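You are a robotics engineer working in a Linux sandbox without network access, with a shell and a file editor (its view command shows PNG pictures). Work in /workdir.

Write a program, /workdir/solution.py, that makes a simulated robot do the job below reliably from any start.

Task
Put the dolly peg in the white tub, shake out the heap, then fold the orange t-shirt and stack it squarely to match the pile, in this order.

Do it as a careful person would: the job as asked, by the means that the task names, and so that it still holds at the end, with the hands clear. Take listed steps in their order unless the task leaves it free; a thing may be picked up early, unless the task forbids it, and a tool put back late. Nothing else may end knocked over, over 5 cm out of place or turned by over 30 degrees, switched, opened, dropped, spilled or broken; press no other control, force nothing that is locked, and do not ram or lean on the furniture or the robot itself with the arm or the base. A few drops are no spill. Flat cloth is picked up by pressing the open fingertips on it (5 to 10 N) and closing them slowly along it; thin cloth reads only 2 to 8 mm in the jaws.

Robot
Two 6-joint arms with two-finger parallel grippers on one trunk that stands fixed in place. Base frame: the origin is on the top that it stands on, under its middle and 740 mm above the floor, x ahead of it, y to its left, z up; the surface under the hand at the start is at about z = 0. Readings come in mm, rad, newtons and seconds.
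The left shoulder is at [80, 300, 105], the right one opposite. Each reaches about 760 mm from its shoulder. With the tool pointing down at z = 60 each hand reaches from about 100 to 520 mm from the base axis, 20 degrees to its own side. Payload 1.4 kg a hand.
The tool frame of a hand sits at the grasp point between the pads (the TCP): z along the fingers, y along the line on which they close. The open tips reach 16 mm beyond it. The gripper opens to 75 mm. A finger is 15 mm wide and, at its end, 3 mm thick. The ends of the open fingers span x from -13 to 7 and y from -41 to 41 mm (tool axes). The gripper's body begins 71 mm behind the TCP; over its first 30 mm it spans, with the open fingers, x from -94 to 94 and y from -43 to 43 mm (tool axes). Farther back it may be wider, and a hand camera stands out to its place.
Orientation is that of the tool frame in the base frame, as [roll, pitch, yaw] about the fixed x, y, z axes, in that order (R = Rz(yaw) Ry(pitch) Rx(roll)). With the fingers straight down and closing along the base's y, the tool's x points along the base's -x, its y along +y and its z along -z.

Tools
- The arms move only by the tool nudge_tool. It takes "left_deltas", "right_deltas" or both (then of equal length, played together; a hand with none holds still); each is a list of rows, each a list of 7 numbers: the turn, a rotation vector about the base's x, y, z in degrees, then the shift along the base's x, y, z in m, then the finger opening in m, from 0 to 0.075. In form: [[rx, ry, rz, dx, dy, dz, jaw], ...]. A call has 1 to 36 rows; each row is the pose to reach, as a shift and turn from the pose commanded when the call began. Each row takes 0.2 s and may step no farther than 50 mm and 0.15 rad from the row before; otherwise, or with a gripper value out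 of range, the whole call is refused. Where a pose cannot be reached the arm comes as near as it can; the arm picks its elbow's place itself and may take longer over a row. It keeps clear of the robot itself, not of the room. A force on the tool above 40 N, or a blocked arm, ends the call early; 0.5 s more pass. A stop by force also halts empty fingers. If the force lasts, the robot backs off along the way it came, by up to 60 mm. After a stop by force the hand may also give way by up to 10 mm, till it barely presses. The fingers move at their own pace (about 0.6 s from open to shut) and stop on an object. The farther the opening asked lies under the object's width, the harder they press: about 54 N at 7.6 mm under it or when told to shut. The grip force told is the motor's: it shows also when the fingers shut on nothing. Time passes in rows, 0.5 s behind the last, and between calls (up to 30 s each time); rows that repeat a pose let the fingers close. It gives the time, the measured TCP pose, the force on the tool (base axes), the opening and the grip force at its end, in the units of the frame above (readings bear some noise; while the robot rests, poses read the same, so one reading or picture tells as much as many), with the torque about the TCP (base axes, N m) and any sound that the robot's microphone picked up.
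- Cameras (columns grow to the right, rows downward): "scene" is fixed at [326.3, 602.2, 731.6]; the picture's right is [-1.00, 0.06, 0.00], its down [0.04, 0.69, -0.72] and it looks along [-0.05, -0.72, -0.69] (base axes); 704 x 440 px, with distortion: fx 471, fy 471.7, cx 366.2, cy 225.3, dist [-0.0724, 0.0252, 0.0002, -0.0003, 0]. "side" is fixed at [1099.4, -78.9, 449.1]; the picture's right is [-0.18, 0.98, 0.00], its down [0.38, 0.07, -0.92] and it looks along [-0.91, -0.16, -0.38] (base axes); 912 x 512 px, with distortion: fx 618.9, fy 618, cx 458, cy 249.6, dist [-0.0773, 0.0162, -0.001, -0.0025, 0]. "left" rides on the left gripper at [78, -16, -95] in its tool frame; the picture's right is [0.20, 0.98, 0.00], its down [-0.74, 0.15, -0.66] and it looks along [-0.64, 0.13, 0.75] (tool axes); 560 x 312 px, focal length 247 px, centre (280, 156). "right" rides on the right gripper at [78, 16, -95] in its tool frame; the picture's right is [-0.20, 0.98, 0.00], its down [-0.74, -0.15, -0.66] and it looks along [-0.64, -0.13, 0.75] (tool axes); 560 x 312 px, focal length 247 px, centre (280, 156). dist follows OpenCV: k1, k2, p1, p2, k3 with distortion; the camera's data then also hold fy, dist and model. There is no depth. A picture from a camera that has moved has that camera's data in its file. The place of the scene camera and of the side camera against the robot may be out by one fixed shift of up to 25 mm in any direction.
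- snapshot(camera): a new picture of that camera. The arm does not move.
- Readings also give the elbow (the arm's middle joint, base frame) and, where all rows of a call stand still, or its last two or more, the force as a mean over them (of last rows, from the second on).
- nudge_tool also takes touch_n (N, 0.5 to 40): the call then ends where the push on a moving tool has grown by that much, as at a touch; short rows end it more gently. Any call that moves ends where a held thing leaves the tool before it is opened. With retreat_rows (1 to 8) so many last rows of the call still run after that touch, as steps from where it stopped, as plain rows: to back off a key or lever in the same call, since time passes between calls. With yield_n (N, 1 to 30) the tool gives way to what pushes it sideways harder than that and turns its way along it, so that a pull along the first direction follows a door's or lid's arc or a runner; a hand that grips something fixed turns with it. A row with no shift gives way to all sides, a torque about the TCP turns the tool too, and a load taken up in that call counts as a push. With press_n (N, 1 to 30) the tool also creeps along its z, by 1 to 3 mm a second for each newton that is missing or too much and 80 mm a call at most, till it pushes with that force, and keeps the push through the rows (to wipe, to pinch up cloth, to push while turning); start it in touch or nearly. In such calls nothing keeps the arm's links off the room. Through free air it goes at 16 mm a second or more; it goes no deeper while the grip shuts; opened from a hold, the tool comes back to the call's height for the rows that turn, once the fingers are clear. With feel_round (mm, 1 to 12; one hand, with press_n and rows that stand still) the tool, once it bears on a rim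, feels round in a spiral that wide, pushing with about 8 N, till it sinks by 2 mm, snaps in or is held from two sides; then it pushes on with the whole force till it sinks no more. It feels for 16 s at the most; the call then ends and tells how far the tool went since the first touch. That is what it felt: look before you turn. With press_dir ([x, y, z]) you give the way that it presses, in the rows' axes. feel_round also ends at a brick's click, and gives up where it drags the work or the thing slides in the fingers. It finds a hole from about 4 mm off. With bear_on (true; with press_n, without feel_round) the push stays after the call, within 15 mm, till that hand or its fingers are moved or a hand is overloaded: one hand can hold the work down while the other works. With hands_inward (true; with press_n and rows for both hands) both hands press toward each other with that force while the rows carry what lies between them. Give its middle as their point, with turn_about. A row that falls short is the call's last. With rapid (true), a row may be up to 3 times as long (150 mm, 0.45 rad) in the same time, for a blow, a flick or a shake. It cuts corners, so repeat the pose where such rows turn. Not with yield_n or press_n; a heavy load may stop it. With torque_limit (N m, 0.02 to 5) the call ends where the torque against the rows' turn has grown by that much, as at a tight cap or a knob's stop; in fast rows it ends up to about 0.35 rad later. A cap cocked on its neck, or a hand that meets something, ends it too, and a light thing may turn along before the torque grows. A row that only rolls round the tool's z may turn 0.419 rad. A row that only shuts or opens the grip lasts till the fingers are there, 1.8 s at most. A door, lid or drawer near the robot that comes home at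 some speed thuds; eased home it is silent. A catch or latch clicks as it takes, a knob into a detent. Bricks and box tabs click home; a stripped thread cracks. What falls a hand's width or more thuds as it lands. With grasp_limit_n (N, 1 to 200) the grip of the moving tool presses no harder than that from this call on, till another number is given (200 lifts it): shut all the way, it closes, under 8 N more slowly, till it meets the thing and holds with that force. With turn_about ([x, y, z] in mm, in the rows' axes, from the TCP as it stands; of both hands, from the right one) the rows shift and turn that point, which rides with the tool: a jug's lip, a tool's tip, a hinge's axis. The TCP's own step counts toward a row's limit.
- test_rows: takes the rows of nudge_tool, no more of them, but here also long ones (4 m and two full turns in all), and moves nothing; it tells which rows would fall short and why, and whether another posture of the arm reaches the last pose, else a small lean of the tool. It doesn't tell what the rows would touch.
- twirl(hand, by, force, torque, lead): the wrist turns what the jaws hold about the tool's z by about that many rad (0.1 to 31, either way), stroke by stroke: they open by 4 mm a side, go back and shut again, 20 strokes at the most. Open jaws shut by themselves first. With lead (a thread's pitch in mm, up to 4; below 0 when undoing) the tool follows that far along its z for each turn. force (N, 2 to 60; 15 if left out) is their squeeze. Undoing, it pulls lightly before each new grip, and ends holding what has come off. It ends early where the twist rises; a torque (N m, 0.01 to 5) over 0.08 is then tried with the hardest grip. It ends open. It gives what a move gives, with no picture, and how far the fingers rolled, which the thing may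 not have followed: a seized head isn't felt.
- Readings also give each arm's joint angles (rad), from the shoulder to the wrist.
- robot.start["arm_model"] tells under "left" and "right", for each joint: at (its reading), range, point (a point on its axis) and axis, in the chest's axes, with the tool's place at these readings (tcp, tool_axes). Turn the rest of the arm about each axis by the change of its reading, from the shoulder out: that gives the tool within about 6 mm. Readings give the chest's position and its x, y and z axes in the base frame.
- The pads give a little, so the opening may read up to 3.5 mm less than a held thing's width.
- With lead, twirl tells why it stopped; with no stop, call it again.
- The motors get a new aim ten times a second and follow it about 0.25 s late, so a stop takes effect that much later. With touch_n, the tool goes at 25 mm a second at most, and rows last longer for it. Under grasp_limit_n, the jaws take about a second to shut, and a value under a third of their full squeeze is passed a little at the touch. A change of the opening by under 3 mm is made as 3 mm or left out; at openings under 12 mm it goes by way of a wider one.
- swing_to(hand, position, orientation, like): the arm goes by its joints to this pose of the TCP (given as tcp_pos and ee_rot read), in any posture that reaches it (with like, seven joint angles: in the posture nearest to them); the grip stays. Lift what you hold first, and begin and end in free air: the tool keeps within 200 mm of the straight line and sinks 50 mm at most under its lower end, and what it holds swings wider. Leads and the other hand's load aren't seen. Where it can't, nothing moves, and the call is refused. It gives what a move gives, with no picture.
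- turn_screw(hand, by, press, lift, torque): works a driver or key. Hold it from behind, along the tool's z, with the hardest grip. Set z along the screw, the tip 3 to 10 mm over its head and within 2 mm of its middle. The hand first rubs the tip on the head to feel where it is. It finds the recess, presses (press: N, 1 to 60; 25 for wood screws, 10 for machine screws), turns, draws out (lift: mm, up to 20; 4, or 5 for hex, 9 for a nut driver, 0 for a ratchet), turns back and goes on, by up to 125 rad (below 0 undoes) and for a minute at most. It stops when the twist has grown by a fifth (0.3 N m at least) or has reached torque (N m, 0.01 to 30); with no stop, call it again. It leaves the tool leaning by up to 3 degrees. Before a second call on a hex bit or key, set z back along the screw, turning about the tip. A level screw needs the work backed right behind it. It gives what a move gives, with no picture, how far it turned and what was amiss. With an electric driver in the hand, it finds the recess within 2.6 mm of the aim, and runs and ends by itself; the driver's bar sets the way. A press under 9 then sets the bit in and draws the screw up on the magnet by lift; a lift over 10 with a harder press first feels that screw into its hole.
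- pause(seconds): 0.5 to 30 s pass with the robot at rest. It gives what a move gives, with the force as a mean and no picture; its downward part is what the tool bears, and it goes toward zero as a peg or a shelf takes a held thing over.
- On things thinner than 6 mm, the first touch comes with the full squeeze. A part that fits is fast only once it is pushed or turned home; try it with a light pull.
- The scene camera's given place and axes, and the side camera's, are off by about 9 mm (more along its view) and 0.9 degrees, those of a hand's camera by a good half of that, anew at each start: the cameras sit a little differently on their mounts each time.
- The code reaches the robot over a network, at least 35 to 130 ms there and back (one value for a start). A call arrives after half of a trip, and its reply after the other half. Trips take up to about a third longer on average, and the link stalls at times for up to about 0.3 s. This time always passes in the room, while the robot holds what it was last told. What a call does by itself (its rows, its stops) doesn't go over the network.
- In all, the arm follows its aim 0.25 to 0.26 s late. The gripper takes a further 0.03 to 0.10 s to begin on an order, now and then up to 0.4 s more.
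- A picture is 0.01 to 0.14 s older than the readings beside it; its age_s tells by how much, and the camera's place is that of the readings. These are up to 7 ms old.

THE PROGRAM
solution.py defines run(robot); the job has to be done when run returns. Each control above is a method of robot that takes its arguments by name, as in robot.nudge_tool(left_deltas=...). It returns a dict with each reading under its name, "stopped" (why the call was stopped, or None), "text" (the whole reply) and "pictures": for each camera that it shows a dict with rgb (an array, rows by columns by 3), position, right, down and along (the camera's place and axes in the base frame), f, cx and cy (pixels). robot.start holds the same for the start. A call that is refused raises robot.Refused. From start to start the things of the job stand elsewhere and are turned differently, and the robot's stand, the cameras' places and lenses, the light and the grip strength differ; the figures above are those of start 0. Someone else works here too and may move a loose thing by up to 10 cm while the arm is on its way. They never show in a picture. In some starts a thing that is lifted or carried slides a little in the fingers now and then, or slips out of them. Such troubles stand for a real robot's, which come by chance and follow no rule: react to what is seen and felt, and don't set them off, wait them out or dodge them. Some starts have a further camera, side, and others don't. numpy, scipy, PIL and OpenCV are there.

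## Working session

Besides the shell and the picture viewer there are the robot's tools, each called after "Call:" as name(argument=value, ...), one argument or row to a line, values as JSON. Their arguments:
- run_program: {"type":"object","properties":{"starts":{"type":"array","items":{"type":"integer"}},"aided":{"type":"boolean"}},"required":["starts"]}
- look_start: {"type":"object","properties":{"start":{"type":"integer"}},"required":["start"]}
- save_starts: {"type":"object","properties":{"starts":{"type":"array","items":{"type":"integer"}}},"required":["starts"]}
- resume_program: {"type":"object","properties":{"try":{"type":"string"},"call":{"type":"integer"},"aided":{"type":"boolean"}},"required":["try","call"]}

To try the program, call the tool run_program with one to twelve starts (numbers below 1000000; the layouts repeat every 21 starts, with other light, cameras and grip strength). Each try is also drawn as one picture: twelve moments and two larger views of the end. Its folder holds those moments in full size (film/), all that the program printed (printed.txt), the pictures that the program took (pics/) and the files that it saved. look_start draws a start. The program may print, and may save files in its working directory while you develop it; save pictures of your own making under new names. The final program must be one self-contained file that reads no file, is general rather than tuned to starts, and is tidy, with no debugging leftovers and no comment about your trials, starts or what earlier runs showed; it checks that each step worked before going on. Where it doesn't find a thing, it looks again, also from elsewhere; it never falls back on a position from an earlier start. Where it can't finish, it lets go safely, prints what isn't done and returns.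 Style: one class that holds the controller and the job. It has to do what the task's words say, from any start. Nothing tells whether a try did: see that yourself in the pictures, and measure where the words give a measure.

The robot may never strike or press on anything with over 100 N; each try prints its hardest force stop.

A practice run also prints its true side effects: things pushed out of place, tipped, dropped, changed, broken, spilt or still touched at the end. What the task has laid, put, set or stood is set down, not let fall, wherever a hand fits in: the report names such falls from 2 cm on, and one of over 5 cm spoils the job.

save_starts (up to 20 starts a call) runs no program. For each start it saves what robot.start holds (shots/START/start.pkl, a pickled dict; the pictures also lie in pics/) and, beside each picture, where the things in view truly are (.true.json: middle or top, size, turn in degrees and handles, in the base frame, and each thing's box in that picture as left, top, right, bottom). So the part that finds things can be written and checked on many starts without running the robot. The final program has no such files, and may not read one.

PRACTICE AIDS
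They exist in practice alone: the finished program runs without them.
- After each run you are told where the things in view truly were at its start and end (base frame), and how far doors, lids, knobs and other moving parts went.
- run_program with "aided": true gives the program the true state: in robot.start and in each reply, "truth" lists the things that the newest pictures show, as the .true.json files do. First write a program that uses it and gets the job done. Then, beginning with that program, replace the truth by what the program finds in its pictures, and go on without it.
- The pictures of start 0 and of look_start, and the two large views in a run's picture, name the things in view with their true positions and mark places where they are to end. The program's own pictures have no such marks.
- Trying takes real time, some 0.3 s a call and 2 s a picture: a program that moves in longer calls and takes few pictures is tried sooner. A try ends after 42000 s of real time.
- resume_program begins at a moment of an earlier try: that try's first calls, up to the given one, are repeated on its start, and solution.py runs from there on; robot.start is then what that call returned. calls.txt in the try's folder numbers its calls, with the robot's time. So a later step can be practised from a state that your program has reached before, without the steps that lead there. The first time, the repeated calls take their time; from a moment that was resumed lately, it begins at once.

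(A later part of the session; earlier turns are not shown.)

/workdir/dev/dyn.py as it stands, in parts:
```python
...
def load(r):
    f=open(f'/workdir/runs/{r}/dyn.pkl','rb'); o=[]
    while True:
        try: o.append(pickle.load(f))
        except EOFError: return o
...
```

```bash
cd /workdir; cat src/20_motion.py src/30_vision.py
```

```text
    # ---- Motion ----

    def reading(self, hand):
        return np.delete(np.array(self.state[hand + '_joint angles'], float), 2)

    def joints(self, hand):
        return self.reading(hand) + self.error[hand][:6]

    def place(self, hand):
        """Where the tool is."""
        return self.forward(hand, self.joints(hand))[0]

    def aim(self, hand):
        """The pose that the tool was last sent to."""
        return self.forward(hand, self.goal[hand])

    def width(self, hand):
        return self.state[hand + '_grip_width']

    def send(self, commands, jaws, **options):
        """Plays rows of joint commands and openings; false where the robot cut them short."""
        rows = {}
        for hand, q in commands.items():
            points, axes = self.forward(hand, np.vstack([self.command[hand], q]))
            turns = Rotation.from_matrix(axes @ axes[0].T)
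            steps = np.linalg.norm(np.diff(points, axis=0), axis=1)
            if steps.max() > 49.5 or (turns[1:] * turns[:-1].inv()).magnitude().max() > 0.148:
                options['rapid'] = True
            rows[hand + '_deltas'] = np.c_[turns[1:].as_rotvec(degrees=True), (points[1:] - points[0]) / 1000,
                                           np.asarray(jaws[hand]) / 1000].tolist()
        self.state = self.robot.nudge_tool(**rows, **options)
        whole = not self.state['stopped'] and 'out of reach' not in self.state['text']
        for hand, q in commands.items():
            self.command[hand] = q[-1] if whole else self.reading(hand)
            self.jaw[hand] = jaws[hand][-1]
            if not whole:
                self.goal[hand], self.lead[hand] = self.joints(hand), np.zeros(6)
                self.adrift.add(hand)
        return whole

    def move(self, ways, jaws=None, step=30.0, hold=0, rows=1):
        """Leads the hands together through their postures, commanding ahead of the joints' friction."""
        paths = {h: [self.goal[h]] for h in ways}
        for leg in zip(*(np.reshape(way, (-1, 6)) for way in ways.values())):
            count = rows
            for hand, q in zip(ways, leg):
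                points, axes = self.forward(hand, np.linspace(paths[hand][-1], q, 9))
                turn = Rotation.from_matrix(axes[1:] @ axes[:-1].transpose(0, 2, 1)).magnitude().max()
                shift = np.linalg.norm(np.diff(points, axis=0), axis=1).max()
                count = max(count, int(np.ceil(8 * shift / step)), int(np.ceil(8 * turn / min(0.1 + step / 400, 0.33))))
            for hand, q in zip(ways, leg):
                paths[hand] += list(np.linspace(paths[hand][-1], q, count + 1)[1:])
        commands, openings = {}, {}
        for hand, path in paths.items():
            jaw = (jaws or {}).get(hand, self.jaw[hand])
            openings[hand] = [*np.linspace(self.jaw[hand], jaw, len(path))[1:], *[jaw] * hold]
            commands[hand] = []
            for q in path[1:] + path[-1:] * hold:
                self.lead[hand] = np.clip(self.lead[hand] + 3 * (q - self.goal[hand]), -FRICTION, FRICTION)
                self.goal[hand] = q
                commands[hand].append(self.joint_command(hand))
        for first in range(0, len(commands[hand]), 36):
            part = slice(first, first + 36)
            if not self.send({h: commands[h][part] for h in ways}, {h: openings[h][part] for h in ways}):
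                return False
        return True

    def joint_command(self, hand):
        q = self.goal[hand] - self.error[hand][:6] + self.lead[hand]
        return np.clip(q, LOW + [0, 0, BEND + 0.05, 0, 0, 0] + 0.01, HIGH - 0.01)

    def settle(self, hands, within=3.0):
        """Takes out what friction has left of the way to the goal."""
        hands = [h for h in hands if np.linalg.norm(self.place(h) - self.aim(h)[0]) > within]
        for hand in hands:
            miss, pull = self.goal[hand] - self.joints(hand), self.command[hand] - self.reading(hand)
            ahead = np.sign(miss) * np.clip(pull * np.sign(miss), FRICTION, 2 * FRICTION)
            self.lead[hand] = np.where(abs(miss) < 0.003, pull - miss, ahead)
        if hands:
            self.send({h: [self.joint_command(h)] for h in hands}, {h: [self.jaw[h]] for h in hands})

    def shifted(self, shifts):
        """The postures of the last goals with the tools moved by shifts."""
        postures = {}
        for hand, shift in shifts.items():
            point, axes = self.aim(hand)
            q, margin = self.inverse(hand, point + shift, axes)
            postures[hand] = q if margin > 0.05 else self.posture(hand, point + shift, axes, near=self.goal)
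        return postures

    def touch_down(self, postures, depth):
        """Goes to postures and from there gently down by a depth."""
        ways = {}
        for hand, q in postures.items():
            point, axes = self.forward(hand, q)
            ways[hand] = [q, *self.inverse(hand, point - np.outer([0.4, 0.7, 1], depth * UP), axes)[0]]
        self.move(ways, step=22, hold=1)

    def set_jaws(self, jaws):
        self.send({h: [self.command[h]] for h in jaws}, {h: [jaw] for h, jaw in jaws.items()})

    def rise(self, hands, height=170.0):
        """Lifts hands straight up to a height."""
        low = {h: (height - self.aim(h)[0][2]) * UP for h in hands if self.aim(h)[0][2] < height - 5}
        if low:
            self.move(self.shifted(low), step=60)

    def regain(self, hand):
        """Sets the command anew after a move that was cut short, since rows count from the command."""
        point, axes = self.forward(hand, self.command[hand])
        try:
            self.state = self.robot.swing_to(hand=hand, position=point.tolist(),
                                             orientation=Rotation.from_matrix(axes).as_euler('xyz').tolist())
            self.adrift.discard(hand)
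        except self.robot.Refused:
            pass

    # ---- Cameras ----

    def view(self, hand):
        picture = self.robot.snapshot(camera=hand)['pictures'][hand]
        rgb = cv2.GaussianBlur(picture['rgb'].astype(np.float32), (0, 0), 0.7)
        return {'hand': hand, 'rgb': rgb * self.balance[hand], 'reading': self.reading(hand),
                'shut': self.width(hand) < 1, 'arms': [self.balls(h, self.joints(h)) for h in HANDS]}

    @staticmethod
    def mount(hand, error):
        """Place and axes (right, down, along) of a hand's camera in the tool frame."""
        s = SIDE[hand]
        axes = Job.euler('ZYX', PI / 2 - s * 0.2043, 0, 0) @ Job.euler('ZYX', 0, 0, -0.7168)
        return np.array([78, -16 * s, -95]) + error[9:12], Rotation.from_rotvec(error[6:9]).as_matrix() @ axes

    def camera(self, hand, reading, error):
        point, axes = self.forward(hand, reading + error[:6])
        shift, turn = self.mount(hand, error)
        return point + axes @ shift, axes @ turn

    def eye(self, view):
        return self.camera(view['hand'], view['reading'], self.error[view['hand']])

    def project(self, view, points):
        centre, axes = self.eye(view)
        seen = (points - centre) @ axes
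        pixels = CENTRE + FOCAL * seen[..., :2] / np.maximum(seen[..., 2:], 1)
        return np.where(seen[..., 2:] > 1, pixels, -1e4)

    @staticmethod
    def tint(rgb, plus, minus):
        return (rgb[..., plus] - rgb[..., minus]) / (rgb.sum(-1) + 30)

    def table_edges(self, view):
        """Two points (edge number, column, row) of each table edge that a view shows."""
        green, red = self.tint(view['rgb'], 1, 0), view['rgb'][..., 0]
        level, across, found = np.median(green[green > 0.02]), np.arange(-36, 36, 0.5), []
        (right, left, near), rng = TABLE, np.random.default_rng(0)
        for edge, (first, last, outward) in enumerate((((near, right, 0), (1100, right, 0), (0, -1, 0)),
                                                       ((near, left, 0), (1100, left, 0), (0, 1, 0)),
                                                       ((near, right, 0), (near, left, 0), (-1, 0, 0)))):
            points = np.linspace(first, last, 200)
            pixels = self.project(view, points)
            inside = (abs(pixels - CENTRE) < CENTRE + 25).all(1)
            if inside.sum() < 5:
                continue
            start, end = pixels[inside][[0, -1]]
            along = (end - start) / np.linalg.norm(end - start)
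            normal = np.array([-along[1], along[0]])
            normal *= np.sign(normal @ (self.project(view, points[inside][0] + outward) - start))
            steps = []
            for s in np.arange(0, np.linalg.norm(end - start), 4):
                scan = (start + s * along + across[:, None] * normal - 0.5).T[::-1]
                g, r = (map_coordinates(layer, scan, order=1, cval=np.nan) for layer in (green, red))
                for j in 12 + np.nonzero((g[12:-13] > 0.35 * level) & (g[13:-12] <= 0.35 * level))[0]:
                    if (g[j - 11:j - 4].min() > 0.5 * level and g[j + 5:j + 11].max() < -0.02
                            and r[j:j + 6].max() > r[j - 10:j - 5].mean() + 15):
                        rise = np.clip(np.diff(r[j - 4:j + 5]), 0, None) ** 2
                        steps.append((s, np.average(across[j - 4:j + 4] + 0.25, weights=rise)))
            if len(steps) < 12:
                continue
            s, off = np.array(steps).T
            pairs = [p for p in rng.choice(len(s), (60, 2)) if abs(s[p[0]] - s[p[1]]) > 15]
            fits = [abs(off - np.polyval(np.polyfit(s[p], off[p], 1), s)) < 1 for p in pairs]
            good = max(fits, key=np.sum, default=s < 0)
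            if good.sum() >= 12:
                line = np.polyfit(s[good], off[good], 1)
                for at in s[good].mean() + s[good].std() * np.array([-1, 1]):
                    found.append((edge, *(start + at * along + np.polyval(line, at) * normal)))
        return found

    def find_fingers(self, hand, views):
        """Keeps the outline of the shut fingers, which are dark in every view; gives their tip's pixel."""
        light = np.median([np.maximum(self.tint(v['rgb'], 1, 0) * 12, self.tint(v['rgb'], 0, 2) * 4)
                           for v in views], 0)
        _, labels = cv2.connectedComponents(cv2.morphologyEx(np.uint8(light < 0.45), cv2.MORPH_OPEN, np.ones((2, 2))))
        mask = labels == labels[280, 280]
        rows, columns = np.nonzero(mask[100:, 250:310])
        top = rows < rows.min() + 3
        self.fingers[hand] = cv2.dilate(np.uint8(mask), np.ones((9, 9))) > 0
        return np.array([250.5 + columns[top].mean(), 100.0 + rows.min()])

    def calibrate(self):
        """Finds the joints' offsets and the cameras' seats from the table's edges and the fingertips."""
        views = []
        self.move(self.shifted(dict.fromkeys(HANDS, 120 * UP)), dict.fromkeys(HANDS, 0.0), step=60)
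        for postures in [dict.fromkeys(HANDS, q) for q in CALIBRATION] + [SURVEY]:
            self.move(postures, step=90, hold=3)
            views += [self.view(h) for h in HANDS]
        self.fit_calibration(views)

    def fit_calibration(self, views):
        tips, seen = {}, {}
        for hand in HANDS:
            own = [v for v in views if v['hand'] == hand]
            mat = np.median([np.nanmedian(self.from_above(v, v['rgb'])[40:380, 60:450], (0, 1)) for v in own], 0)
            self.balance[hand] = np.float32(MAT / mat)
            for v in own:
                v['rgb'] *= self.balance[hand]
            tips[hand] = self.find_fingers(hand, own)
            seen[hand] = np.array([[*v['reading'], *e] for v in own for e in self.table_edges(v)]).reshape(-1, 9)
        spread = np.r_[np.tile([0.012, 0.01, 0.012, 0.03, 0.03, 0.03, 0.006, 0.006, 0.006, 3, 3, 3], 2), 8, 8, 8, 0.01]

        def misses(x):
            table, turn, out = TABLE + x[24:27], self.euler('ZYX', x[27], 0, 0), []
            anchors = np.array([[0, table[0], 0], [0, table[1], 0], [table[2], 0, 0]]) @ turn.T
            for hand, error in zip(HANDS, x[:24].reshape(2, 12)):
                shift, axes = self.mount(hand, error)
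                tip = (APEX - shift) @ axes
                out.append(CENTRE + FOCAL * tip[:2] / tip[2] - tips[hand])
                edge = seen[hand][:, 6].astype(int)
                centre, axes = self.camera(hand, seen[hand][:, :6], error)
                line = np.einsum('nji,nj->ni', axes, np.cross(anchors[edge] - centre, turn.T[edge // 2]))
                out.append(((line[:, :2] * (seen[hand][:, 7:] - CENTRE)).sum(1) + FOCAL * line[:, 2])
                           / np.hypot(line[:, 0], line[:, 1]))
            return np.concatenate(out)

        x = np.zeros(28)
        for scale in (4.0, 0.7):
            x = least_squares(lambda y: np.r_[np.arcsinh(misses(y) / scale) * scale / 0.7, y / spread],
                              x, x_scale=spread).x
        self.error = dict(zip(HANDS, x[:24].reshape(2, 12)))
        self.table = np.append(TABLE + x[24:27], x[27])
        for hand in HANDS:
            self.goal[hand] = self.command[hand] - self.lead[hand] + self.error[hand][:6]
        return misses(x)

    def from_above(self, view, layer, height=3.0):
        """A layer of a view, drawn on the map's grid as if all lay at one height; NaN where it is unseen."""
        rows, columns = np.indices(GRID)
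        points = np.dstack([ORIGIN[0] + CELL * columns, ORIGIN[1] + CELL * rows, np.full(GRID, height)])
        pixels = np.float32(self.project(view, points) - 0.5)
        return cv2.remap(np.float32(layer), pixels[..., 0], pixels[..., 1], cv2.INTER_LINEAR, borderValue=(np.nan,) * 3)

    def hidden(self, view):
        """The pixels of a view that show the robot itself."""
        rgb, (centre, axes) = view['rgb'], self.eye(view)
        if view['shut']:
            mask = np.uint8(self.fingers[view['hand']])
        else:
            grey = (self.tint(rgb, 1, 0) < 0.03) & (abs(self.tint(rgb, 0, 2)) < 0.15) & (rgb.sum(2) < 330)
            _, labels = cv2.connectedComponents(cv2.morphologyEx(np.uint8(grey), cv2.MORPH_OPEN, np.ones((3, 3))))
            mask = cv2.dilate(np.uint8(np.isin(labels, labels[240:][labels[240:] > 0])), np.ones((7, 7)))
        for hand, balls in zip(HANDS, view['arms']):
            first = 13 if hand == view['hand'] else 0
            for ball, radius in zip(balls[first:], RADII[first:]):
                depth = (ball - centre) @ axes[:, 2]
                if depth > 0.5 * np.linalg.norm(ball - centre):
                    cv2.circle(mask, np.int32(self.project(view, ball)).tolist(), int(FOCAL * (radius + 12) / depth), 1, -1)
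        return mask > 0

    def colours(self, view):
        """Masks of a view for the mat, pale wood, the orange cloth, white and blue."""
        rgb = np.minimum(view['rgb'], 255 * self.balance[view['hand']].min())
        warm, green = self.tint(rgb, 0, 2), self.tint(rgb, 1, 0)
        mat = (green > 0.022) & (abs(warm) < 0.1)
        light = rgb.sum(2) / (np.median(rgb[mat].sum(1)) if mat.sum() > 3000 else 300)
        mat &= light < 1.45
        return {'mat': mat, 'wood': ~mat & (warm > 0.075) & (light > 0.8), 'orange': (warm > 0.15) & (green < -0.01),
                'white': ~mat & (abs(warm) <= 0.075) & (light > 0.75),
                'blue': (warm < -0.1) & (self.tint(rgb, 2, 1) > 0.04)}

    def chart(self, views, kinds, height=3.0):
        """Map of the table: 1 where the views show one of these colours, 0 where not, NaN where unseen."""
        rows, columns = np.indices(GRID)
        x, y = ORIGIN[0] + CELL * columns, ORIGIN[1] + CELL * rows
        total, weights = np.zeros(GRID), np.zeros(GRID)
        for view in views:
            colours, centre = self.colours(view), self.eye(view)[0]
            shown = np.where(self.hidden(view), np.nan, np.any([colours[k] for k in kinds], 0))
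            layer = self.from_above(view, shown, height)
            weight = np.isfinite(layer) / ((x - centre[0]) ** 2 + (y - centre[1]) ** 2 + centre[2] ** 2) ** 2
            total, weights = total + weight * np.nan_to_num(layer), weights + weight
        across = y - self.table[3] * x
        total[(across < self.table[0] + 14) | (across > self.table[1] - 14)] = 0
        return total / np.where(weights > 0, weights, np.nan)

    @staticmethod
    def outlines(chart, least=300.0):
        """Outlines (mm) of the patches of a map, the largest first."""
        found = cv2.findContours(np.uint8(chart > 0.5), cv2.RETR_EXTERNAL, cv2.CHAIN_APPROX_NONE)[0]
        found = [np.float32(ORIGIN + CELL * c[:, 0]) for c in found]
        return sorted((c for c in found if cv2.contourArea(c) > least), key=cv2.contourArea, reverse=True)

    def box(self, outline):
        """Centre, length, width and the heading of the long side of the least rectangle round an outline."""
        centre, (a, b), angle = cv2.minAreaRect(outline)
        along = (np.radians(angle) + (PI / 2 if b > a else 0)) % PI
        return {'centre': np.array(centre), 'length': max(a, b) + CELL, 'width': min(a, b) + CELL, 'along': along}

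    def overlook(self, hand, spot, height, pixel=(280, 70)):
        """A posture from which the camera looks steeply down on a spot and shows it at a pixel."""
        ray = np.append((np.array(pixel) - CENTRE) / FOCAL, 1)
        target, seed = np.append(spot, 0), np.array([0.0, 0.3, 1.2, 1.2, 1.1, 1.6])
        error = np.append(np.zeros(6), self.error[hand][6:])

        def misses(q):
            centre, axes = self.camera(hand, q, error)
            sight = (target - centre) / np.linalg.norm(target - centre)
            return np.r_[(centre - target - height * UP) * [1, 1, 2], 900 * (axes @ ray / np.linalg.norm(ray) - sight),
                         25 * (q - seed)]

        return least_squares(misses, seed, bounds=(LOW + [0.15, 0.15, 0.65, 0.15, 0.15, 0.15], HIGH - 0.15)).x

    def survey(self):
        """Views of the working area from both hands."""
        self.rise(HANDS)
        for hand in list(self.adrift):
            self.regain(hand)
        self.move(SURVEY, dict.fromkeys(HANDS, 0.0), step=90, hold=3)
        return [self.view(h) for h in HANDS]
```

```bash
cd /workdir; cat src/40_peg.py dev/base.py dev/mock.py dev/last.sh dev/show.py dev/montage.py solution.py
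```

```text
    # ---- The peg and the tub ----

    def find_peg(self, views):
        for outline in self.outlines(self.chart(views, ['wood'], 9.0)):
            peg = self.box(outline)
            if 70 < peg['length'] < 150 and peg['width'] < 38:
                return peg
        return None

    def find_tub(self, views):
        white = cv2.morphologyEx(np.nan_to_num(self.chart(views, ['white'], 24.0)), cv2.MORPH_OPEN, np.ones((3, 3)))
        for outline in self.outlines(white, 3000):
            tub = self.box(outline)
            if 120 < tub['length'] < 190 and 85 < tub['width'] < 145 and cv2.contourArea(cv2.convexHull(outline)) > 11000:
                return tub
        return None

    def search(self, name, find, spot=None, height=330.0):
        """Looks for a thing with the right hand: above the spot where it was last seen, then over the table."""
        spots = [] if spot is None else [spot]
        for spot in spots + [(x, y) for x in (500, 700, 300) for y in (-260, -60)]:
            self.rise(['right'])
            views = []
            for pixel in ((160, 110), (400, 110)):
                self.move({'right': self.overlook('right', spot, height, pixel)}, step=90, hold=3)
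                views.append(self.view('right'))
            thing = find(views)
            if thing is not None:
                return thing
        raise RuntimeError(f'the {name} was not found')

    def across(self, thing, height):
        """The right hand's posture at a height over a long thing, to close across it."""
        outward = self.heading(thing['centre'] - [BASE_X, -BASE_Y])
        heading = thing['along'] + PI * (np.cos(thing['along'] - outward) > 0.25)
        return self.posture('right', np.append(thing['centre'], height), self.tool(heading))

    def take_peg(self, peg):
        """Closes the right hand on the peg; gives the tool's height at the grasp, or None."""
        self.move({'right': self.across(peg, 150.0)}, {'right': 75.0}, step=90)
        for _ in range(4):
            self.move({'right': self.across(peg, 100.0)}, hold=2)
            seen = self.find_peg([self.view('right')])
            if seen is None:
                return None
            moved, peg = np.linalg.norm(seen['centre'] - peg['centre']), seen
            if moved < 12:
                break
        self.move({'right': self.across(peg, 70.0)}, {'right': 36.0}, rows=2, hold=1)
        self.settle(['right'])
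        self.touch_down({'right': self.across(peg, TIP + 14)}, 22.0)
        self.move(self.shifted({'right': (self.place('right')[2] + 2 - self.aim('right')[0][2]) * UP}))
        self.send({'right': [self.command['right']] * 3}, {'right': [0.0] * 3}, grasp_limit_n=25)
        height = self.place('right')[2]
        self.rise(['right'], 110.0)
        return height if 8 < self.width('right') < 24 else None

    def put_peg_in_tub(self):
        tub = self.search('tub', self.find_tub)
        peg = None
        for _ in range(5):
            peg = self.search('peg', self.find_peg, None if peg is None else peg['centre'])
            if np.linalg.norm(peg['centre'] - tub['centre']) < 45:
                return tub
            height = self.take_peg(peg)
            if height is not None:
                tub = self.search('tub', self.find_tub, tub['centre'])
                self.move({'right': self.across(tub, 150.0)}, step=60)
                self.move({'right': self.across(tub, 95.0)})
                self.settle(['right'])
                if self.width('right') > 8:
                    self.touch_down({'right': self.across(tub, height + 18)}, 18.0)
                    self.set_jaws({'right': 30.0})
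                    peg = tub
            self.rise(['right'])
            self.send({'right': [self.command['right']]}, {'right': [0.0]}, grasp_limit_n=200)
            tub = self.search('tub', self.find_tub, tub['centre'])
        raise RuntimeError('the peg did not get into the tub')
"""development wrapper: builds Job from src/, logs, stores state for resuming"""
import sys,glob,os,time,pickle,copy
sys.path.insert(0,'/workdir/dev')
SRC=''.join(open(f).read() for f in sorted(glob.glob('/workdir/src/*.py')))
exec(compile(SRC,'job','exec'))
np.set_printoptions(precision=2,suppress=True,linewidth=200)
def I(v): return '('+','.join(str(int(round(float(a)))) for a in v)+')'
def V(*a): return np.array(a,float)
def startno(): return int(os.getcwd().split('start')[-1].split('_')[0])
def P(f): return pickle.load(open(f,'rb'))
class Tap:
    """counts and logs the robot's calls"""
    def __init__(s,robot,job): s.r=robot; s.job=job; s.start=robot.start; s.Refused=robot.Refused
    def __getattr__(s,name):
        def call(**kw):
            j=s.job; j.store(); r=getattr(s.r,name)(**kw); j.n+=1; j.truth=r.get('truth') or j.truth
            if name=='snapshot':
                c=kw['camera']; pic=dict(r['pictures'][c]); cv2.imwrite(f'p{j.n:03d}_{c}.png',pic['rgb'][...,::-1])
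                pic.update(balance=j.balance.get(c),arms=[j.balls(h,j.joints(h)) for h in HANDS],cam=c,truth=r.get('truth'),error=copy.deepcopy(j.error),reading={h:j.reading(h) for h in HANDS},jaw={h:j.width(h) for h in HANDS}); pickle.dump(pic,open(f'p{j.n:03d}_{c}.pkl','wb'))
            elif name!='nudge_tool': j.log(f'[{j.n}] {name}',r['text'][:200].replace('\n',' '))
            return r
        return call
class Dev(Job):
    SKIP=('robot','state','out','t0','hist','truth')
    def __init__(s,robot,resume=None):
        s.n=0; s.truth=robot.start.get('truth'); s.t0=time.time(); s.out=open('log.txt','w',buffering=1); s.hist={}; s.fresh=False
        Job.__init__(s,Tap(robot,s))
        if resume:
            s.__dict__.update(P(f'/workdir/runs/{resume[0]}/st{resume[1]:03d}.pkl'))
    def store(s):
        d={k:v for k,v in s.__dict__.items() if k not in s.SKIP}; pickle.dump(d,open(f'st{s.n:03d}.pkl','wb'))
    def log(s,*a): print(*a,file=s.out)
    def send(s,commands,jaws,**o):
        ok=Job.send(s,commands,jaws,**o); r=s.state; f=sys._getframe(1); names=[]
        while f and len(names)<2:
            if f.f_code.co_name not in('move','<dictcomp>','run'): names.append(f.f_code.co_name)
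            if f.f_code.co_name=='run': break
            f=f.f_back
        txt=f"[{s.n}] {'<'.join(names)} t={r['time_s']:.0f}/{time.time()-s.t0:.0f} {r['stopped'] or ''}"
        for h in commands: txt+=f" |{h[0]} {I(s.place(h))} e{I(s.place(h)-s.aim(h)[0])} F{I(r[h+'_contact_force'])} w={r[h+'_grip_width']}"
        s.log(txt)
        for l in r['text'].split('\n'):
            if not l.startswith(('left_','right_','time_s','chest','left joints','right joints')): s.log('     >',l)
        with open('dyn.pkl','ab') as o: pickle.dump((s.n,{h:(s.command[h],s.reading(h),r[h+'_contact_force'],r[h+'_wrist_torque'],s.lead[h]) for h in commands}),o)
        return ok
    def snap(s,*cams):
        for c in cams:
            try: s.robot.snapshot(camera=c)
            except s.robot.Refused: pass
    def shirt(s):
        for t in (s.truth or []):
            if t['name'].startswith('orange'): s.log('    own',*map(I,t['own_corners']),'neck',I(t['neck']),'open',t['lies_open'],'top',t['top_z'],'box',*map(I,t['corners'])); return t
def offline(run,call=None):
    j=Job.__new__(Job); f=sorted(glob.glob(f'/workdir/runs/{run}/st*.pkl'))[-1] if call is None else f'/workdir/runs/{run}/st{call:03d}.pkl'
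    j.__dict__.update(P(f)); j.log=print; return j
def asview(f):
    p=P(f); h=p['cam']; return {'hand':h,'rgb':cv2.GaussianBlur(p['rgb'].astype(np.float32),(0,0),0.7)*np.float32(p.get('balance',1)),'reading':p['reading'][h],'shut':p['jaw'][h]<1,'truth':p['truth'],'arms':p.get('arms',[])}
"""kinematic stand-in for the robot: checks row limits and reach"""
import sys,os,pickle,runpy,json,glob
sys.path.insert(0,'/workdir/dev')
from base import *
class Refused(Exception): pass
class Mock:
    Refused=Refused
    def __init__(s,k,state=None):
        s.start=P(f'/workdir/shots/{k}/start.pkl'); s.t=0; s.state=state
        s.truth=json.load(open(f'/workdir/shots/{k}/pics/000_scene.true.json'))['things']; s.start['truth']=s.truth
        s.q={h:np.delete(np.array(s.start[h+'_joint angles']),2) for h in HANDS}; s.jaw={h:75. for h in HANDS}
        if state:
            d=P(f'/workdir/runs/{state[0]}/st{state[1]:03d}.pkl'); s.q,s.jaw=dict(d['command']),dict(d['jaw']); s.start.update(s.reply())
    def reply(s):
        r={'stopped':None,'text':'left_','time_s':round(s.t,1),'truth':s.truth}
        for h in HANDS: r.update({h+'_contact_force':[0,0,0],h+'_wrist_torque':[0,0,0],h+'_grip_width':max(s.jaw[h],4),h+'_joint angles':list(np.insert(s.q[h],2,0))})
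        return r
    def nudge_tool(s,left_deltas=None,right_deltas=None,rapid=False,**kw):
        k=3 if rapid else 1
        for h,rows in (('left',left_deltas),('right',right_deltas)):
            if rows is None: continue
            assert 1<=len(rows)<=36; a=p0,R0=Job.forward(h,s.q[h])
            for i,w in enumerate(rows):
                b=(p0+1000*np.array(w[3:6]),Rotation.from_rotvec(w[:3],degrees=True).as_matrix()@R0)
                assert np.linalg.norm(a[0]-b[0])<=50*k and Rotation.from_matrix(a[1]@b[1].T).magnitude()<=0.15*k and 0<=w[6]<=0.075,(h,i,w)
                q,m=Job.inverse(h,*b); assert m>-0.16,(h,i,b[0],q); a=b
                low=min((b[0][2]+b[1][2]@BODY.T).min(),b[0][2]+20)
                if low<3: print('low',h,I(b[0]),round(low),file=sys.stderr)
            s.q[h]=q; s.jaw[h]=1000*rows[-1][6]; n=len(rows)
        s.t+=0.2*n+0.5
        return s.reply()
    def pause(s,seconds): s.t+=seconds; return s.reply()
    def snapshot(s,camera):
        pic=s.start['pictures'].get(camera,s.start['pictures']['left'])
        if s.state and camera in HANDS:
            f=[f for f in sorted(glob.glob(f'/workdir/runs/{s.state[0]}/p*_{camera}.pkl')) if abs(P(f)['reading'][camera]-s.q[camera]).max()<0.08 and int(f.split('/')[-1][1:4])<=s.state[1]]
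            if f: pic=P(f[-1])
        return {'pictures':{camera:pic},'truth':s.truth,'stopped':None,'text':''}
if __name__=='__main__':
    state=(sys.argv[2],int(sys.argv[3])) if len(sys.argv)>3 else None
    for k in sys.argv[1].split(','):
        d=f'/tmp/mock_start{k}'; os.makedirs(d,exist_ok=True); os.chdir(d)
        m=Mock(int(k)%21,state); runpy.run_path('/workdir/solution.py')['run'](m); print('mock ok',k,round(m.t),'s',file=sys.stderr)
#!/bin/bash
# last.sh [first call]: logs of the newest batch
cd /workdir; date +%T; n=$(ls runs | tail -1 | cut -c1-3)
for r in runs/${RUN:-$n}_*${K}; do echo "== $r"; awk -v a=${1:-0} '/^\[[0-9]+\]/{n=substr($1,2)+0} n>=a' $r/log.txt | grep -E -e "${G:-.}" | cut -c1-${W:-170}; tail -n 6 $r/printed.txt | cut -c1-200; done
"""show.py z x0,x1 y0,y1 scale files... : rectified views (x up, y left) with truth"""
import sys; sys.path.insert(0,'/workdir/dev')
from base import *
from montage import montage
def disp(im,x=(0,998),y=(-420,418),k=1,truth=None,marks=(),lines=()):
    im=np.nan_to_num(im); im=np.uint8(np.clip(im if im.ndim==3 else np.dstack([im*255]*3),0,255))
    im=im[int((y[0]+420)/2):int((y[1]+420)/2)+1,int(x[0]/2):int(x[1]/2)+1].transpose(1,0,2)[::-1,::-1,::-1]
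    im=cv2.resize(im,None,fx=k,fy=k,interpolation=cv2.INTER_CUBIC).copy()
    px=lambda p:(int(((y[1]-p[1])/2+.5)*k),int(((x[1]-p[0])/2+.5)*k))
    for X in range(0,1000,100):
        cv2.putText(im,str(X),(1,px((X,0))[1]+4),0,0.33,(255,255,0),1)
        for Y in range(-400,401,100): cv2.drawMarker(im,px((X,Y)),(255,255,255),0,4,1)
    for Y in range(-400,401,100): cv2.putText(im,str(Y),(px((0,Y))[0]-10,im.shape[0]-3),0,0.33,(255,255,0),1)
    for t in truth or []:
        if 'own_corners' in t:
            for c in t['own_corners']+[t['neck']]: cv2.circle(im,px(c),3,(255,0,255),1)
        elif 'centre' in t and t['centre'][2]>-10:
            R=Job.euler('ZYX',np.radians(t['yaw']),0,0)[:2,:2]; c=np.array([[1,1],[1,-1],[-1,-1],[-1,1]])*np.array(t['size'][:2])/2@R.T+t['centre'][:2]
            cv2.polylines(im,[np.array([px(p) for p in c])],True,(0,0,255),1)
    for m in marks: cv2.drawMarker(im,px(m),(255,0,0),1,9,2)
    for l in lines: cv2.polylines(im,[np.array([px(p) for p in l])],True,(255,0,0),1)
    return im
def draw(f,z,x,y,k):
    j=offline(f.split('/')[-2]); v=asview(f)
    return disp(j.from_above(v,v['rgb'],z),x,y,k,v['truth'])
if __name__=='__main__':
    a=sys.argv; ims=[draw(f,float(a[1]),eval(a[2]),eval(a[3]),float(a[4])) for f in a[5:]]
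    montage(ims,'/workdir/view/a.png',min(len(ims),max(1,1650//ims[0].shape[1])),None,[f[-24:-4] for f in a[5:]])
import sys, cv2, numpy as np
def montage(paths, out, cols=3, w=None, labels=None):
    ims=[]
    for i,p in enumerate(paths):
        im=cv2.imread(p) if isinstance(p,str) else p.copy()
        if im is None: im=np.zeros((100,160,3),np.uint8)
        if w: im=cv2.resize(im,(w,int(im.shape[0]*w/im.shape[1])),interpolation=cv2.INTER_AREA if w<im.shape[1] else cv2.INTER_CUBIC)
        lab=labels[i] if labels else (p[-40:] if isinstance(p,str) else str(i))
        cv2.putText(im,lab,(4,14),0,0.45,(0,0,0),3); cv2.putText(im,lab,(4,14),0,0.45,(255,255,0),1)
        ims.append(im)
    H=max(i.shape[0] for i in ims); W=max(i.shape[1] for i in ims)
    rows=(len(ims)+cols-1)//cols
    M=np.zeros((rows*H,cols*W,3),np.uint8)
    for i,im in enumerate(ims):
        r,c=divmod(i,cols); M[r*H:r*H+im.shape[0],c*W:c*W+im.shape[1]]=im
    cv2.imwrite(out,M)
if __name__=='__main__':
    montage(sys.argv[4:],sys.argv[1],int(sys.argv[2]),int(sys.argv[3]) or None)
import sys; sys.path.insert(0,'/workdir/dev')
from base import *
def run(robot):
    j=Dev(robot); j.calibrate(); j.log(j.table,*[(np.degrees(e[:9]),e[9:]) for e in j.error.values()])
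    for name in ('find_peg','find_tub'):
        def wrap(f,name=name):
            def g(v): r=f(v); j.log('   ',name,r); return r
            return g
        setattr(Dev,name,staticmethod(wrap(getattr(j,name))))
    try: j.put_peg_in_tub()
    except RuntimeError as e: print(e)
    j.survey()
    j.move({'right':j.overlook('right',(240,-200),380)},step=90,hold=3); j.view('right')
    for px in ((140,130),(420,130)): j.move({'right':j.overlook('right',(770,-210),400,px)},step=90,hold=3); j.view('right')
    j.survey(); j.store()
```

View /workdir/start0/pics/000_scene.png

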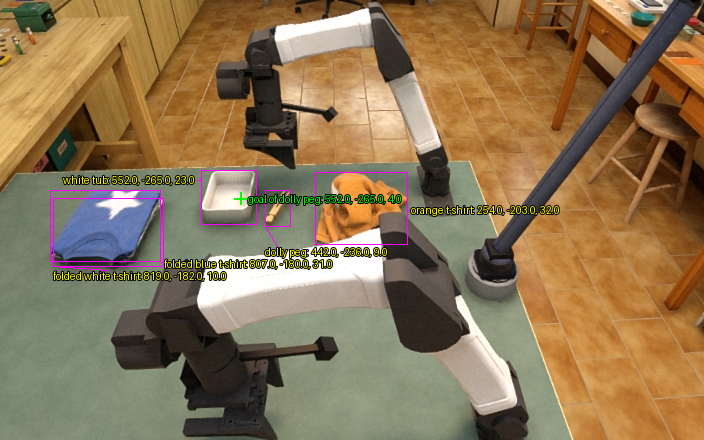

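View /workdir/start0/pics/000_side.png

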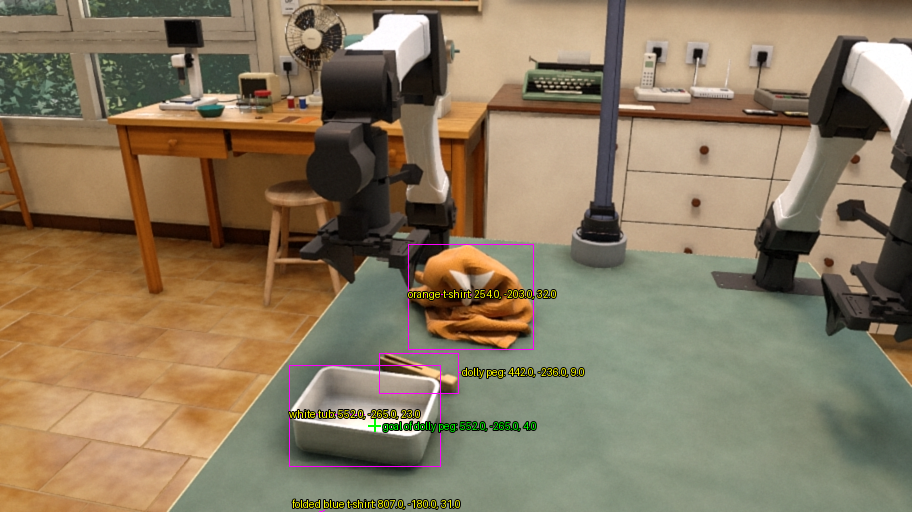

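```bash
cd /workdir; python3 -c "
import json
for t in json.load(open('shots/0/pics/000_scene.true.json'))['things']: print(t)
"; ls runs/007_start2 runs/008_start2 runs/013_start3 | head -150 | tr '\n' ' '
```

```text
{'name': 'dolly peg', 'centre': [442.0, -236.0, 9.0], 'size': [17.0, 110.0, 17.0], 'yaw': -20.0, 'tilt': 0, 'foot_top_z': [0.0, 17.0], 'box': [265, 190, 290, 226]}
{'name': 'dolly tub', 'top': [552.0, -265.0, 4.0], 'size': [94.0, 134.0], 'yaw': -1.0}
{'name': 'orange t-shirt', 'centre': [254.0, -203.0, 32.0], 'corners': [[210.0, -301.0, 2.0], [354.0, -133.0, 4.0], [306.0, -102.0, 3.0], [137.0, -251.0, 8.0]], 'top_z': 111.0, 'own_corners': [[250.0, -124.0, 1.0], [259.0, -196.0, 1.0], [156.0, -252.0, 1.0], [331.0, -148.0, 1.0]], 'lies_open': 0.21, 'neck': [232.0, -287.0, 5.0], 'box': [315, 172, 407, 244]}
{'name': 'white tub', 'centre': [552.0, -265.0, 23.0], 'size': [100.0, 140.0, 45.0], 'yaw': -1.0, 'tilt': 0, 'foot_top_z': [0.0, 45.0], 'box': [201, 170, 256, 224]}
{'name': 'folded blue t-shirt', 'centre': [807.0, -180.0, 31.0], 'size': [189.0, 229.0, 21.0], 'yaw': -5.0, 'tilt': 0, 'foot_top_z': [21.0, 42.0], 'box': [50, 190, 160, 261]}
{'name': 'folded white t-shirt', 'centre': [819.0, -182.0, 10.0], 'size': [189.0, 229.0, 21.0], 'yaw': -7.0, 'tilt': 0, 'foot_top_z': [-2.0, 22.0], 'box': [53, 198, 163, 266]}
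runs/007_start2: calls.txt film film.png log.txt p020_side.pkl p020_side.png p022_side.pkl p022_side.png p024_side.pkl p024_side.png p026_side.pkl p026_side.png p030_left.pkl p030_left.png p031_right.pkl p031_right.png p032_side.pkl p032_side.png pics printed.txt solution.py state.pkl  runs/008_start2: calls.txt film film.png log.txt p036_left.pkl p036_left.png p037_right.pkl p037_right.png p039_side.pkl p039_side.png p040_scene.pkl p040_scene.png p042_side.pkl p042_side.png p044_side.pkl p044_side.png p048_left.pkl p048_left.png p049_right.pkl p049_right.png p050_side.pkl p050_side.png pics printed.txt solution.py state.pkl  runs/013_start3: calls.txt dyn.pkl film film.png log.txt p003_left.pkl p003_left.png p004_right.pkl p004_right.png p006_left.pkl p006_left.png p007_right.pkl p007_right.png p009_left.pkl p009_left.png p010_right.pkl p010_right.png p012_left.pkl p012_left.png p013_right.pkl p013_right.png p015_left.pkl p015_left.png p016_right.pkl p016_right.png p018_left.pkl p018_left.png p019_right.pkl p019_right.png p021_left.pkl p021_left.png p022_right.pkl p022_right.png p024_right.pkl p024_right.png p026_right.pkl p026_right.png p028_right.pkl p028_right.png p030_right.pkl p030_right.png p033_right.pkl p033_right.png p041_right.pkl p041_right.png p043_right.pkl p043_right.png p052_right.pkl p052_right.png p054_right.pkl p054_right.png p056_right.pkl p056_right.png p058_right.pkl p058_right.png p061_left.pkl p061_left.png p062_right.pkl p062_right.png p064_right.pkl p064_right.png p066_right.pkl p066_right.png p068_right.pkl p068_right.png p070_left.pkl p070_left.png p071_right.pkl p071_right.png pics printed.txt solution.py st000.pkl st001.pkl st002.pkl st003.pkl st004.pkl st005.pkl st006.pkl st007.pkl st008.pkl st009.pkl st010.pkl st011.pkl st012.pkl st013.pkl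 st014.pkl st015.pkl st016.pkl st017.pkl st018.pkl st019.pkl st020.pkl st021.pkl st022.pkl st023.pkl st024.pkl 
```

```bash
cd /workdir; python3 dev/montage.py view/a.png 3 540 runs/007_start2/p02[0246]_side.png runs/007_start2/p032_side.png runs/007_start2/p030_left.png runs/008_start2/p039_side.png runs/008_start2/p042_side.png runs/008_start2/p044_side.png runs/008_start2/p050_side.png runs/008_start2/p048_left.png runs/008_start2/p049_right.png; cat runs/007_start2/solution.py | head -70
```

```text
import sys; sys.path.insert(0,'/workdir/dev')
from lib import *
def both(b,c,half,**kw):
    c=np.array(c,float); out={}
    for h in HANDS:
        p=c+[0,SIDE[h]*half,0]; out[h]=(p,near(h,p,tool(SIDE[h]*PI/2,0.3),**kw))
    return out
def run(robot):
    b=Bot(robot,('006_start2',18))
    for half in (230,250):
        b.go('stretch',hold=1,**{h:(np.array([330,SIDE[h]*half,450.]),None) for h in HANDS})
        b.snap('side'); b.shirt()
    paths={h:[(b.cmd[h][0]+d,b.cmd[h][1],0) for d in ([0,0,-80],[30,0,0],[0,0,-80],[30,0,0],[0,0,-80],[0,0,0],[0,0,0])] for h in HANDS}
    b.play(paths,'shake',rapid=True)
    b.snap('side'); b.shirt()
    W=[both(b,c,235) for c in ((520,50,340),(500,50,280),(370,50,150),(230,50,40),(190,50,25))]
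    b.go('lay',joint=True,**{h:[w[h] for w in W] for h in HANDS})
    b.snap('side'); b.shirt()
    b.go('open',**{h:(b.cmd[h][0]+[0,0,5],None,45) for h in HANDS},hold=2)
    b.go('up',**{h:(b.cmd[h][0]+[0,SIDE[h]*20,80],None,45) for h in HANDS})
    ql=look_q('left',(330,260,480),(350,200,0)); qr=look_q('right',(330,-160,480),(350,-100,0))
    b.go('look',left=(*fk('left',ql),0),right=(*fk('right',qr),0),hold=3,**FAST)
    b.snap('left','right','side'); b.shirt()
```

View /workdir/view/a.png

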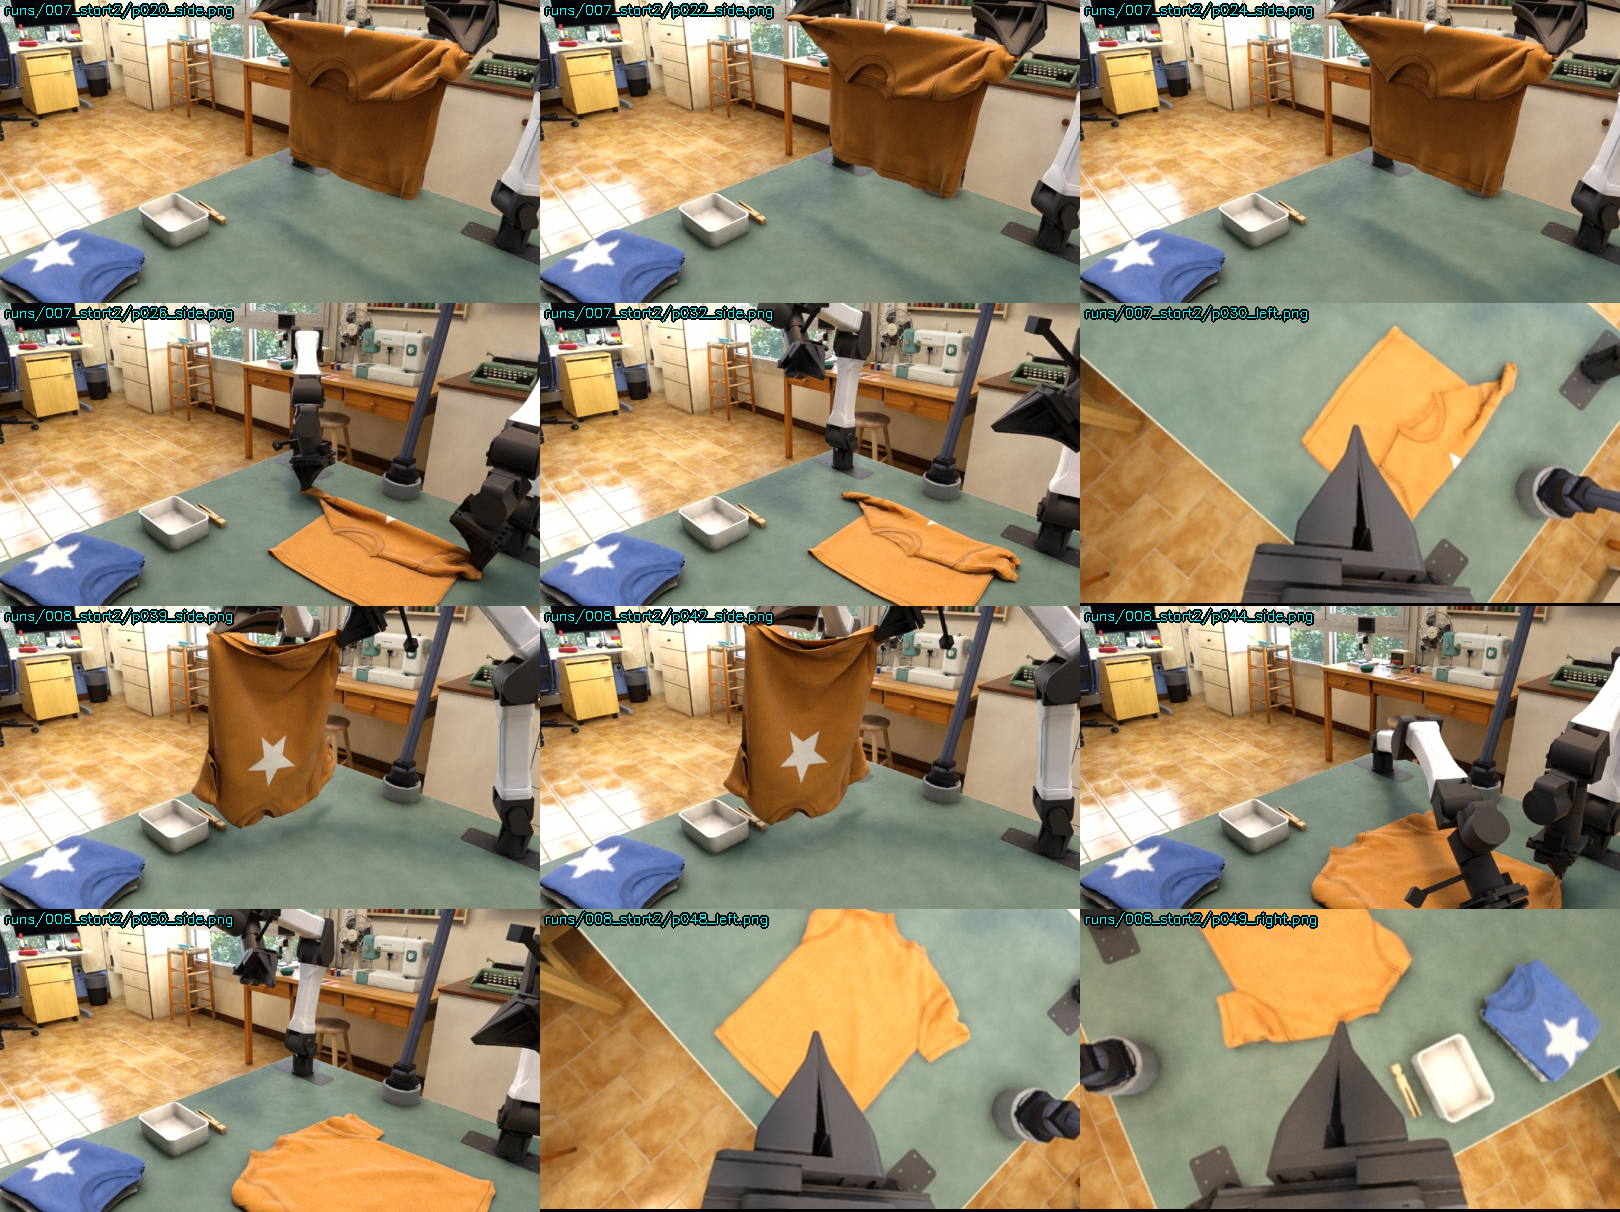

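```bash
cd /workdir; ls runs/006_start1/*.png runs/006_start2/*.png | tr '\n' ' '; cat runs/006_start1/solution.py; cut -c1-200 runs/006_start1/log.txt | head -50
```

```text
runs/006_start1/film.png runs/006_start2/film.png import sys; sys.path.insert(0,'/workdir/dev')
from lib import *
def pinch(b,h,xy,head,mode,opening=50):
    p=np.array([*xy,14.]); R=fit(h,p,head)
    up=p+[0,0,90]
    b.go('over',joint=True,**{h:(up,fit(h,up,head),opening)})
    if mode==0:
        b.go('down',joint=True,**{h:(p+[0,0,8],R)})
        b.go('pinch',n=1,kw=dict(press_n=6),hold=3,**{h:(None,None)})
        b.go('pinch',n=5,kw=dict(press_n=6),hold=2,**{h:(None,None,0)})
    else:
        b.go('down',joint=True,hold=1,**{h:(p+[0,0,-10],R)})
        b.go('pinch',n=4,hold=1,**{h:(None,None,0)})
def run(robot):
    b=Bot(robot); k=startno(); mode=int(k>=2)
    A=k in (0,2)
    p=np.array([300,-330,220.]); b.go(joint=True,right=(p,down('right',p,0.5)))
    pinch(b,'left',(318,-135) if A else (318,-148),np.radians(60),mode)
    p=np.array([400,30,70.]); R=fit('left',p,np.radians(60))
    b.go('drag',joint=True,left=[(b.cmd['left'][0]+[5,20,40],None),(p,R)])
    b.go(joint=True,right=fk('right',look_q('right',(300,-280,430),(300,-200,0))))
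    b.snap('right','scene'); t=b.shirt()
    c=np.array(t['own_corners'][2 if A else 3],float)[:2]; d=np.array(t['centre'][:2])-c; d/=np.linalg.norm(d)
    pinch(b,'right',c+15*d,np.arctan2(-d[1],-d[0]),mode)
    b.snap('right','left')
    pl=np.array([330,210,450.]); pr=pl*[1,-1,1]
    Rl=fit('left',pl,PI/2,w=(2,1,.3)); Rr=fit('right',pr,-PI/2,w=(2,1,.3))
    b.go('lift',joint=True,left=(pl,Rl),right=(pr,Rr),hold=2)
    b.snap('right','left','scene','side'); b.shirt()
[1]  t=1.6 real=1 stop=None | r p=[ 294.6 -324.   223. ] err=[-5.4  6.   3. ] [0.9 0.8 0.6] F=[0.2, 0.1, 2.9] w=75.0
   fit left [ 318. -148.   14.] dhead,pitch,roll [ 0. 11. -3.] m 0.11
   fit left [ 318. -148.  104.] dhead,pitch,roll [10. 26. -3.] m 0.16
[2] over t=5.6 real=5 stop=None | l p=[ 316.5 -139.7  110.9] err=[-1.5  8.3  6.9] [0.9 0.  1.6] F=[-5.4, 7.8, -3.0] w=49.9
[3] down t=6.8 real=9 stop=None | l p=[ 314.8 -147.3   26.9] err=[-3.2  0.7  4.9] [-1.4  1.2  1.4] F=[-4.2, 8.4, -1.8] w=49.9
[4] pinch t=8.1 real=23 stop=None | l p=[ 318.4 -149.5   28.5] err=[ 0.4 -1.5  6.5] [-1.6  0.   0.7] F=[-0.1, -0.4, 2.7] w=49.9
[5] pinch t=15.9 real=108 stop=None | l p=[ 316.8 -149.8   18.3] err=[ -1.6  -0.3 -10.2] [ 0.9 -0.4 -0.3] F=[1.1, -0.8, 8.5] w=3.5
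   fit left [400.  30.  70.] dhead,pitch,roll [0. 0. 0.] m 0.19
[6] drag t=17.9 real=125 stop=None | l p=[394.7  22.7  35.8] err=[ -5.3  -7.3 -34.2] [0.8 2.  1. ] F=[5.6, -4.4, 1.5] w=3.5
[7]  t=22.3 real=152 stop=None | r p=[ 306.3 -256.4  303.5] err=[ 2.81 -1.84 -1.42] [-3.4 -1.4  1.6] F=[2.2, -0.5, 2.2] w=75.0
[8] snap right
[9] snap scene
    {'top_z': 63.0, 'own_corners': [[245.0, -276.0, 2.0], [248.0, -180.0, 4.0], [418.0, 33.0, 9.0], [160.0, -237.0, 1.0]], 'lies_open': 0.32, 'neck': [272.0, -66.0, 2.0]}
   fit right [ 171.79 -227.73   14.  ] dhead,pitch,roll [0. 0. 0.] m 0.54
   fit right [ 171.79 -227.73  104.  ] dhead,pitch,roll [0. 0. 0.] m 0.23
[10] over t=28.7 real=195 stop=None | r p=[ 170.7 -227.   108.1] err=[-1.09  0.73  4.1 ] [ 0.9  0.1 -1.1] F=[1.0, -1.0, 1.0] w=49.7
[11] down t=29.7 real=202 stop=None | r p=[ 173.1 -225.5   80.2] err=[ 1.31  2.23 58.2 ] [ 0.9  0.2 -1. ] F=[0.0, -1.5, 1.6] w=49.7
     > right hand out of reach, approached as far as the arm can: row 2 (row 2: the arm would meet the robot's body; short by 27.0 mm and 0.0 rad)
[12] pinch t=30.4 real=207 stop=None | r p=[ 174.1 -224.5   79.3] err=[ 1.   1.  -0.9] [ 0.2 -0.2  0. ] F=[1.7, -1.2, 1.9] w=49.7
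     > right hand out of reach, approached as far as the arm can: row 1 (row 1: the arm would meet the robot's body; short by 0.0 mm and 0.0 rad)
[13] pinch t=31.6 real=215 stop=None | r p=[ 174.6 -224.8   77.9] err=[ 0.5 -0.3 -1.4] [-0.3  0.2  0.1] F=[0.5, -0.2, 1.6] w=29.7
     > right hand out of reach, approached as far as the arm can: row 2 (row 2: the arm would meet the robot's body; short by 0.0 mm and 0.0 rad)
[14] snap right
[15] snap left
   fit left [330. 210. 450.] dhead,pitch,roll [  0.   3. -60.] m 0.09
   fit right [ 330. -210.  450.] dhead,pitch,roll [ 0.  3. 60.] m 0.09
[16] lift t=35.5 real=240 stop=None | l p=[329.9 204.2 420.6] err=[ -0.1  -5.8 -29.4] [ 0.6  1.4 -0.9] F=[1.8, 1.0, 0.8] w=3.3 | r p=[ 331.1 -210.8  443.1] err=[ 1.1 -0.8 -6.9] [ 0.6 -0.5  0.4] F=[0.4
[17] snap right
[18] snap left
[19] snap scene
[20] snap side
    {'top_z': 415.0, 'own_corners': [[257.0, 139.0, 2.0], [410.0, 173.0, 131.0], [372.0, 222.0, 397.0], [339.0, 251.0, 4.0]], 'lies_open': 0.12, 'neck': [392.0, 147.0, 201.0]}
```

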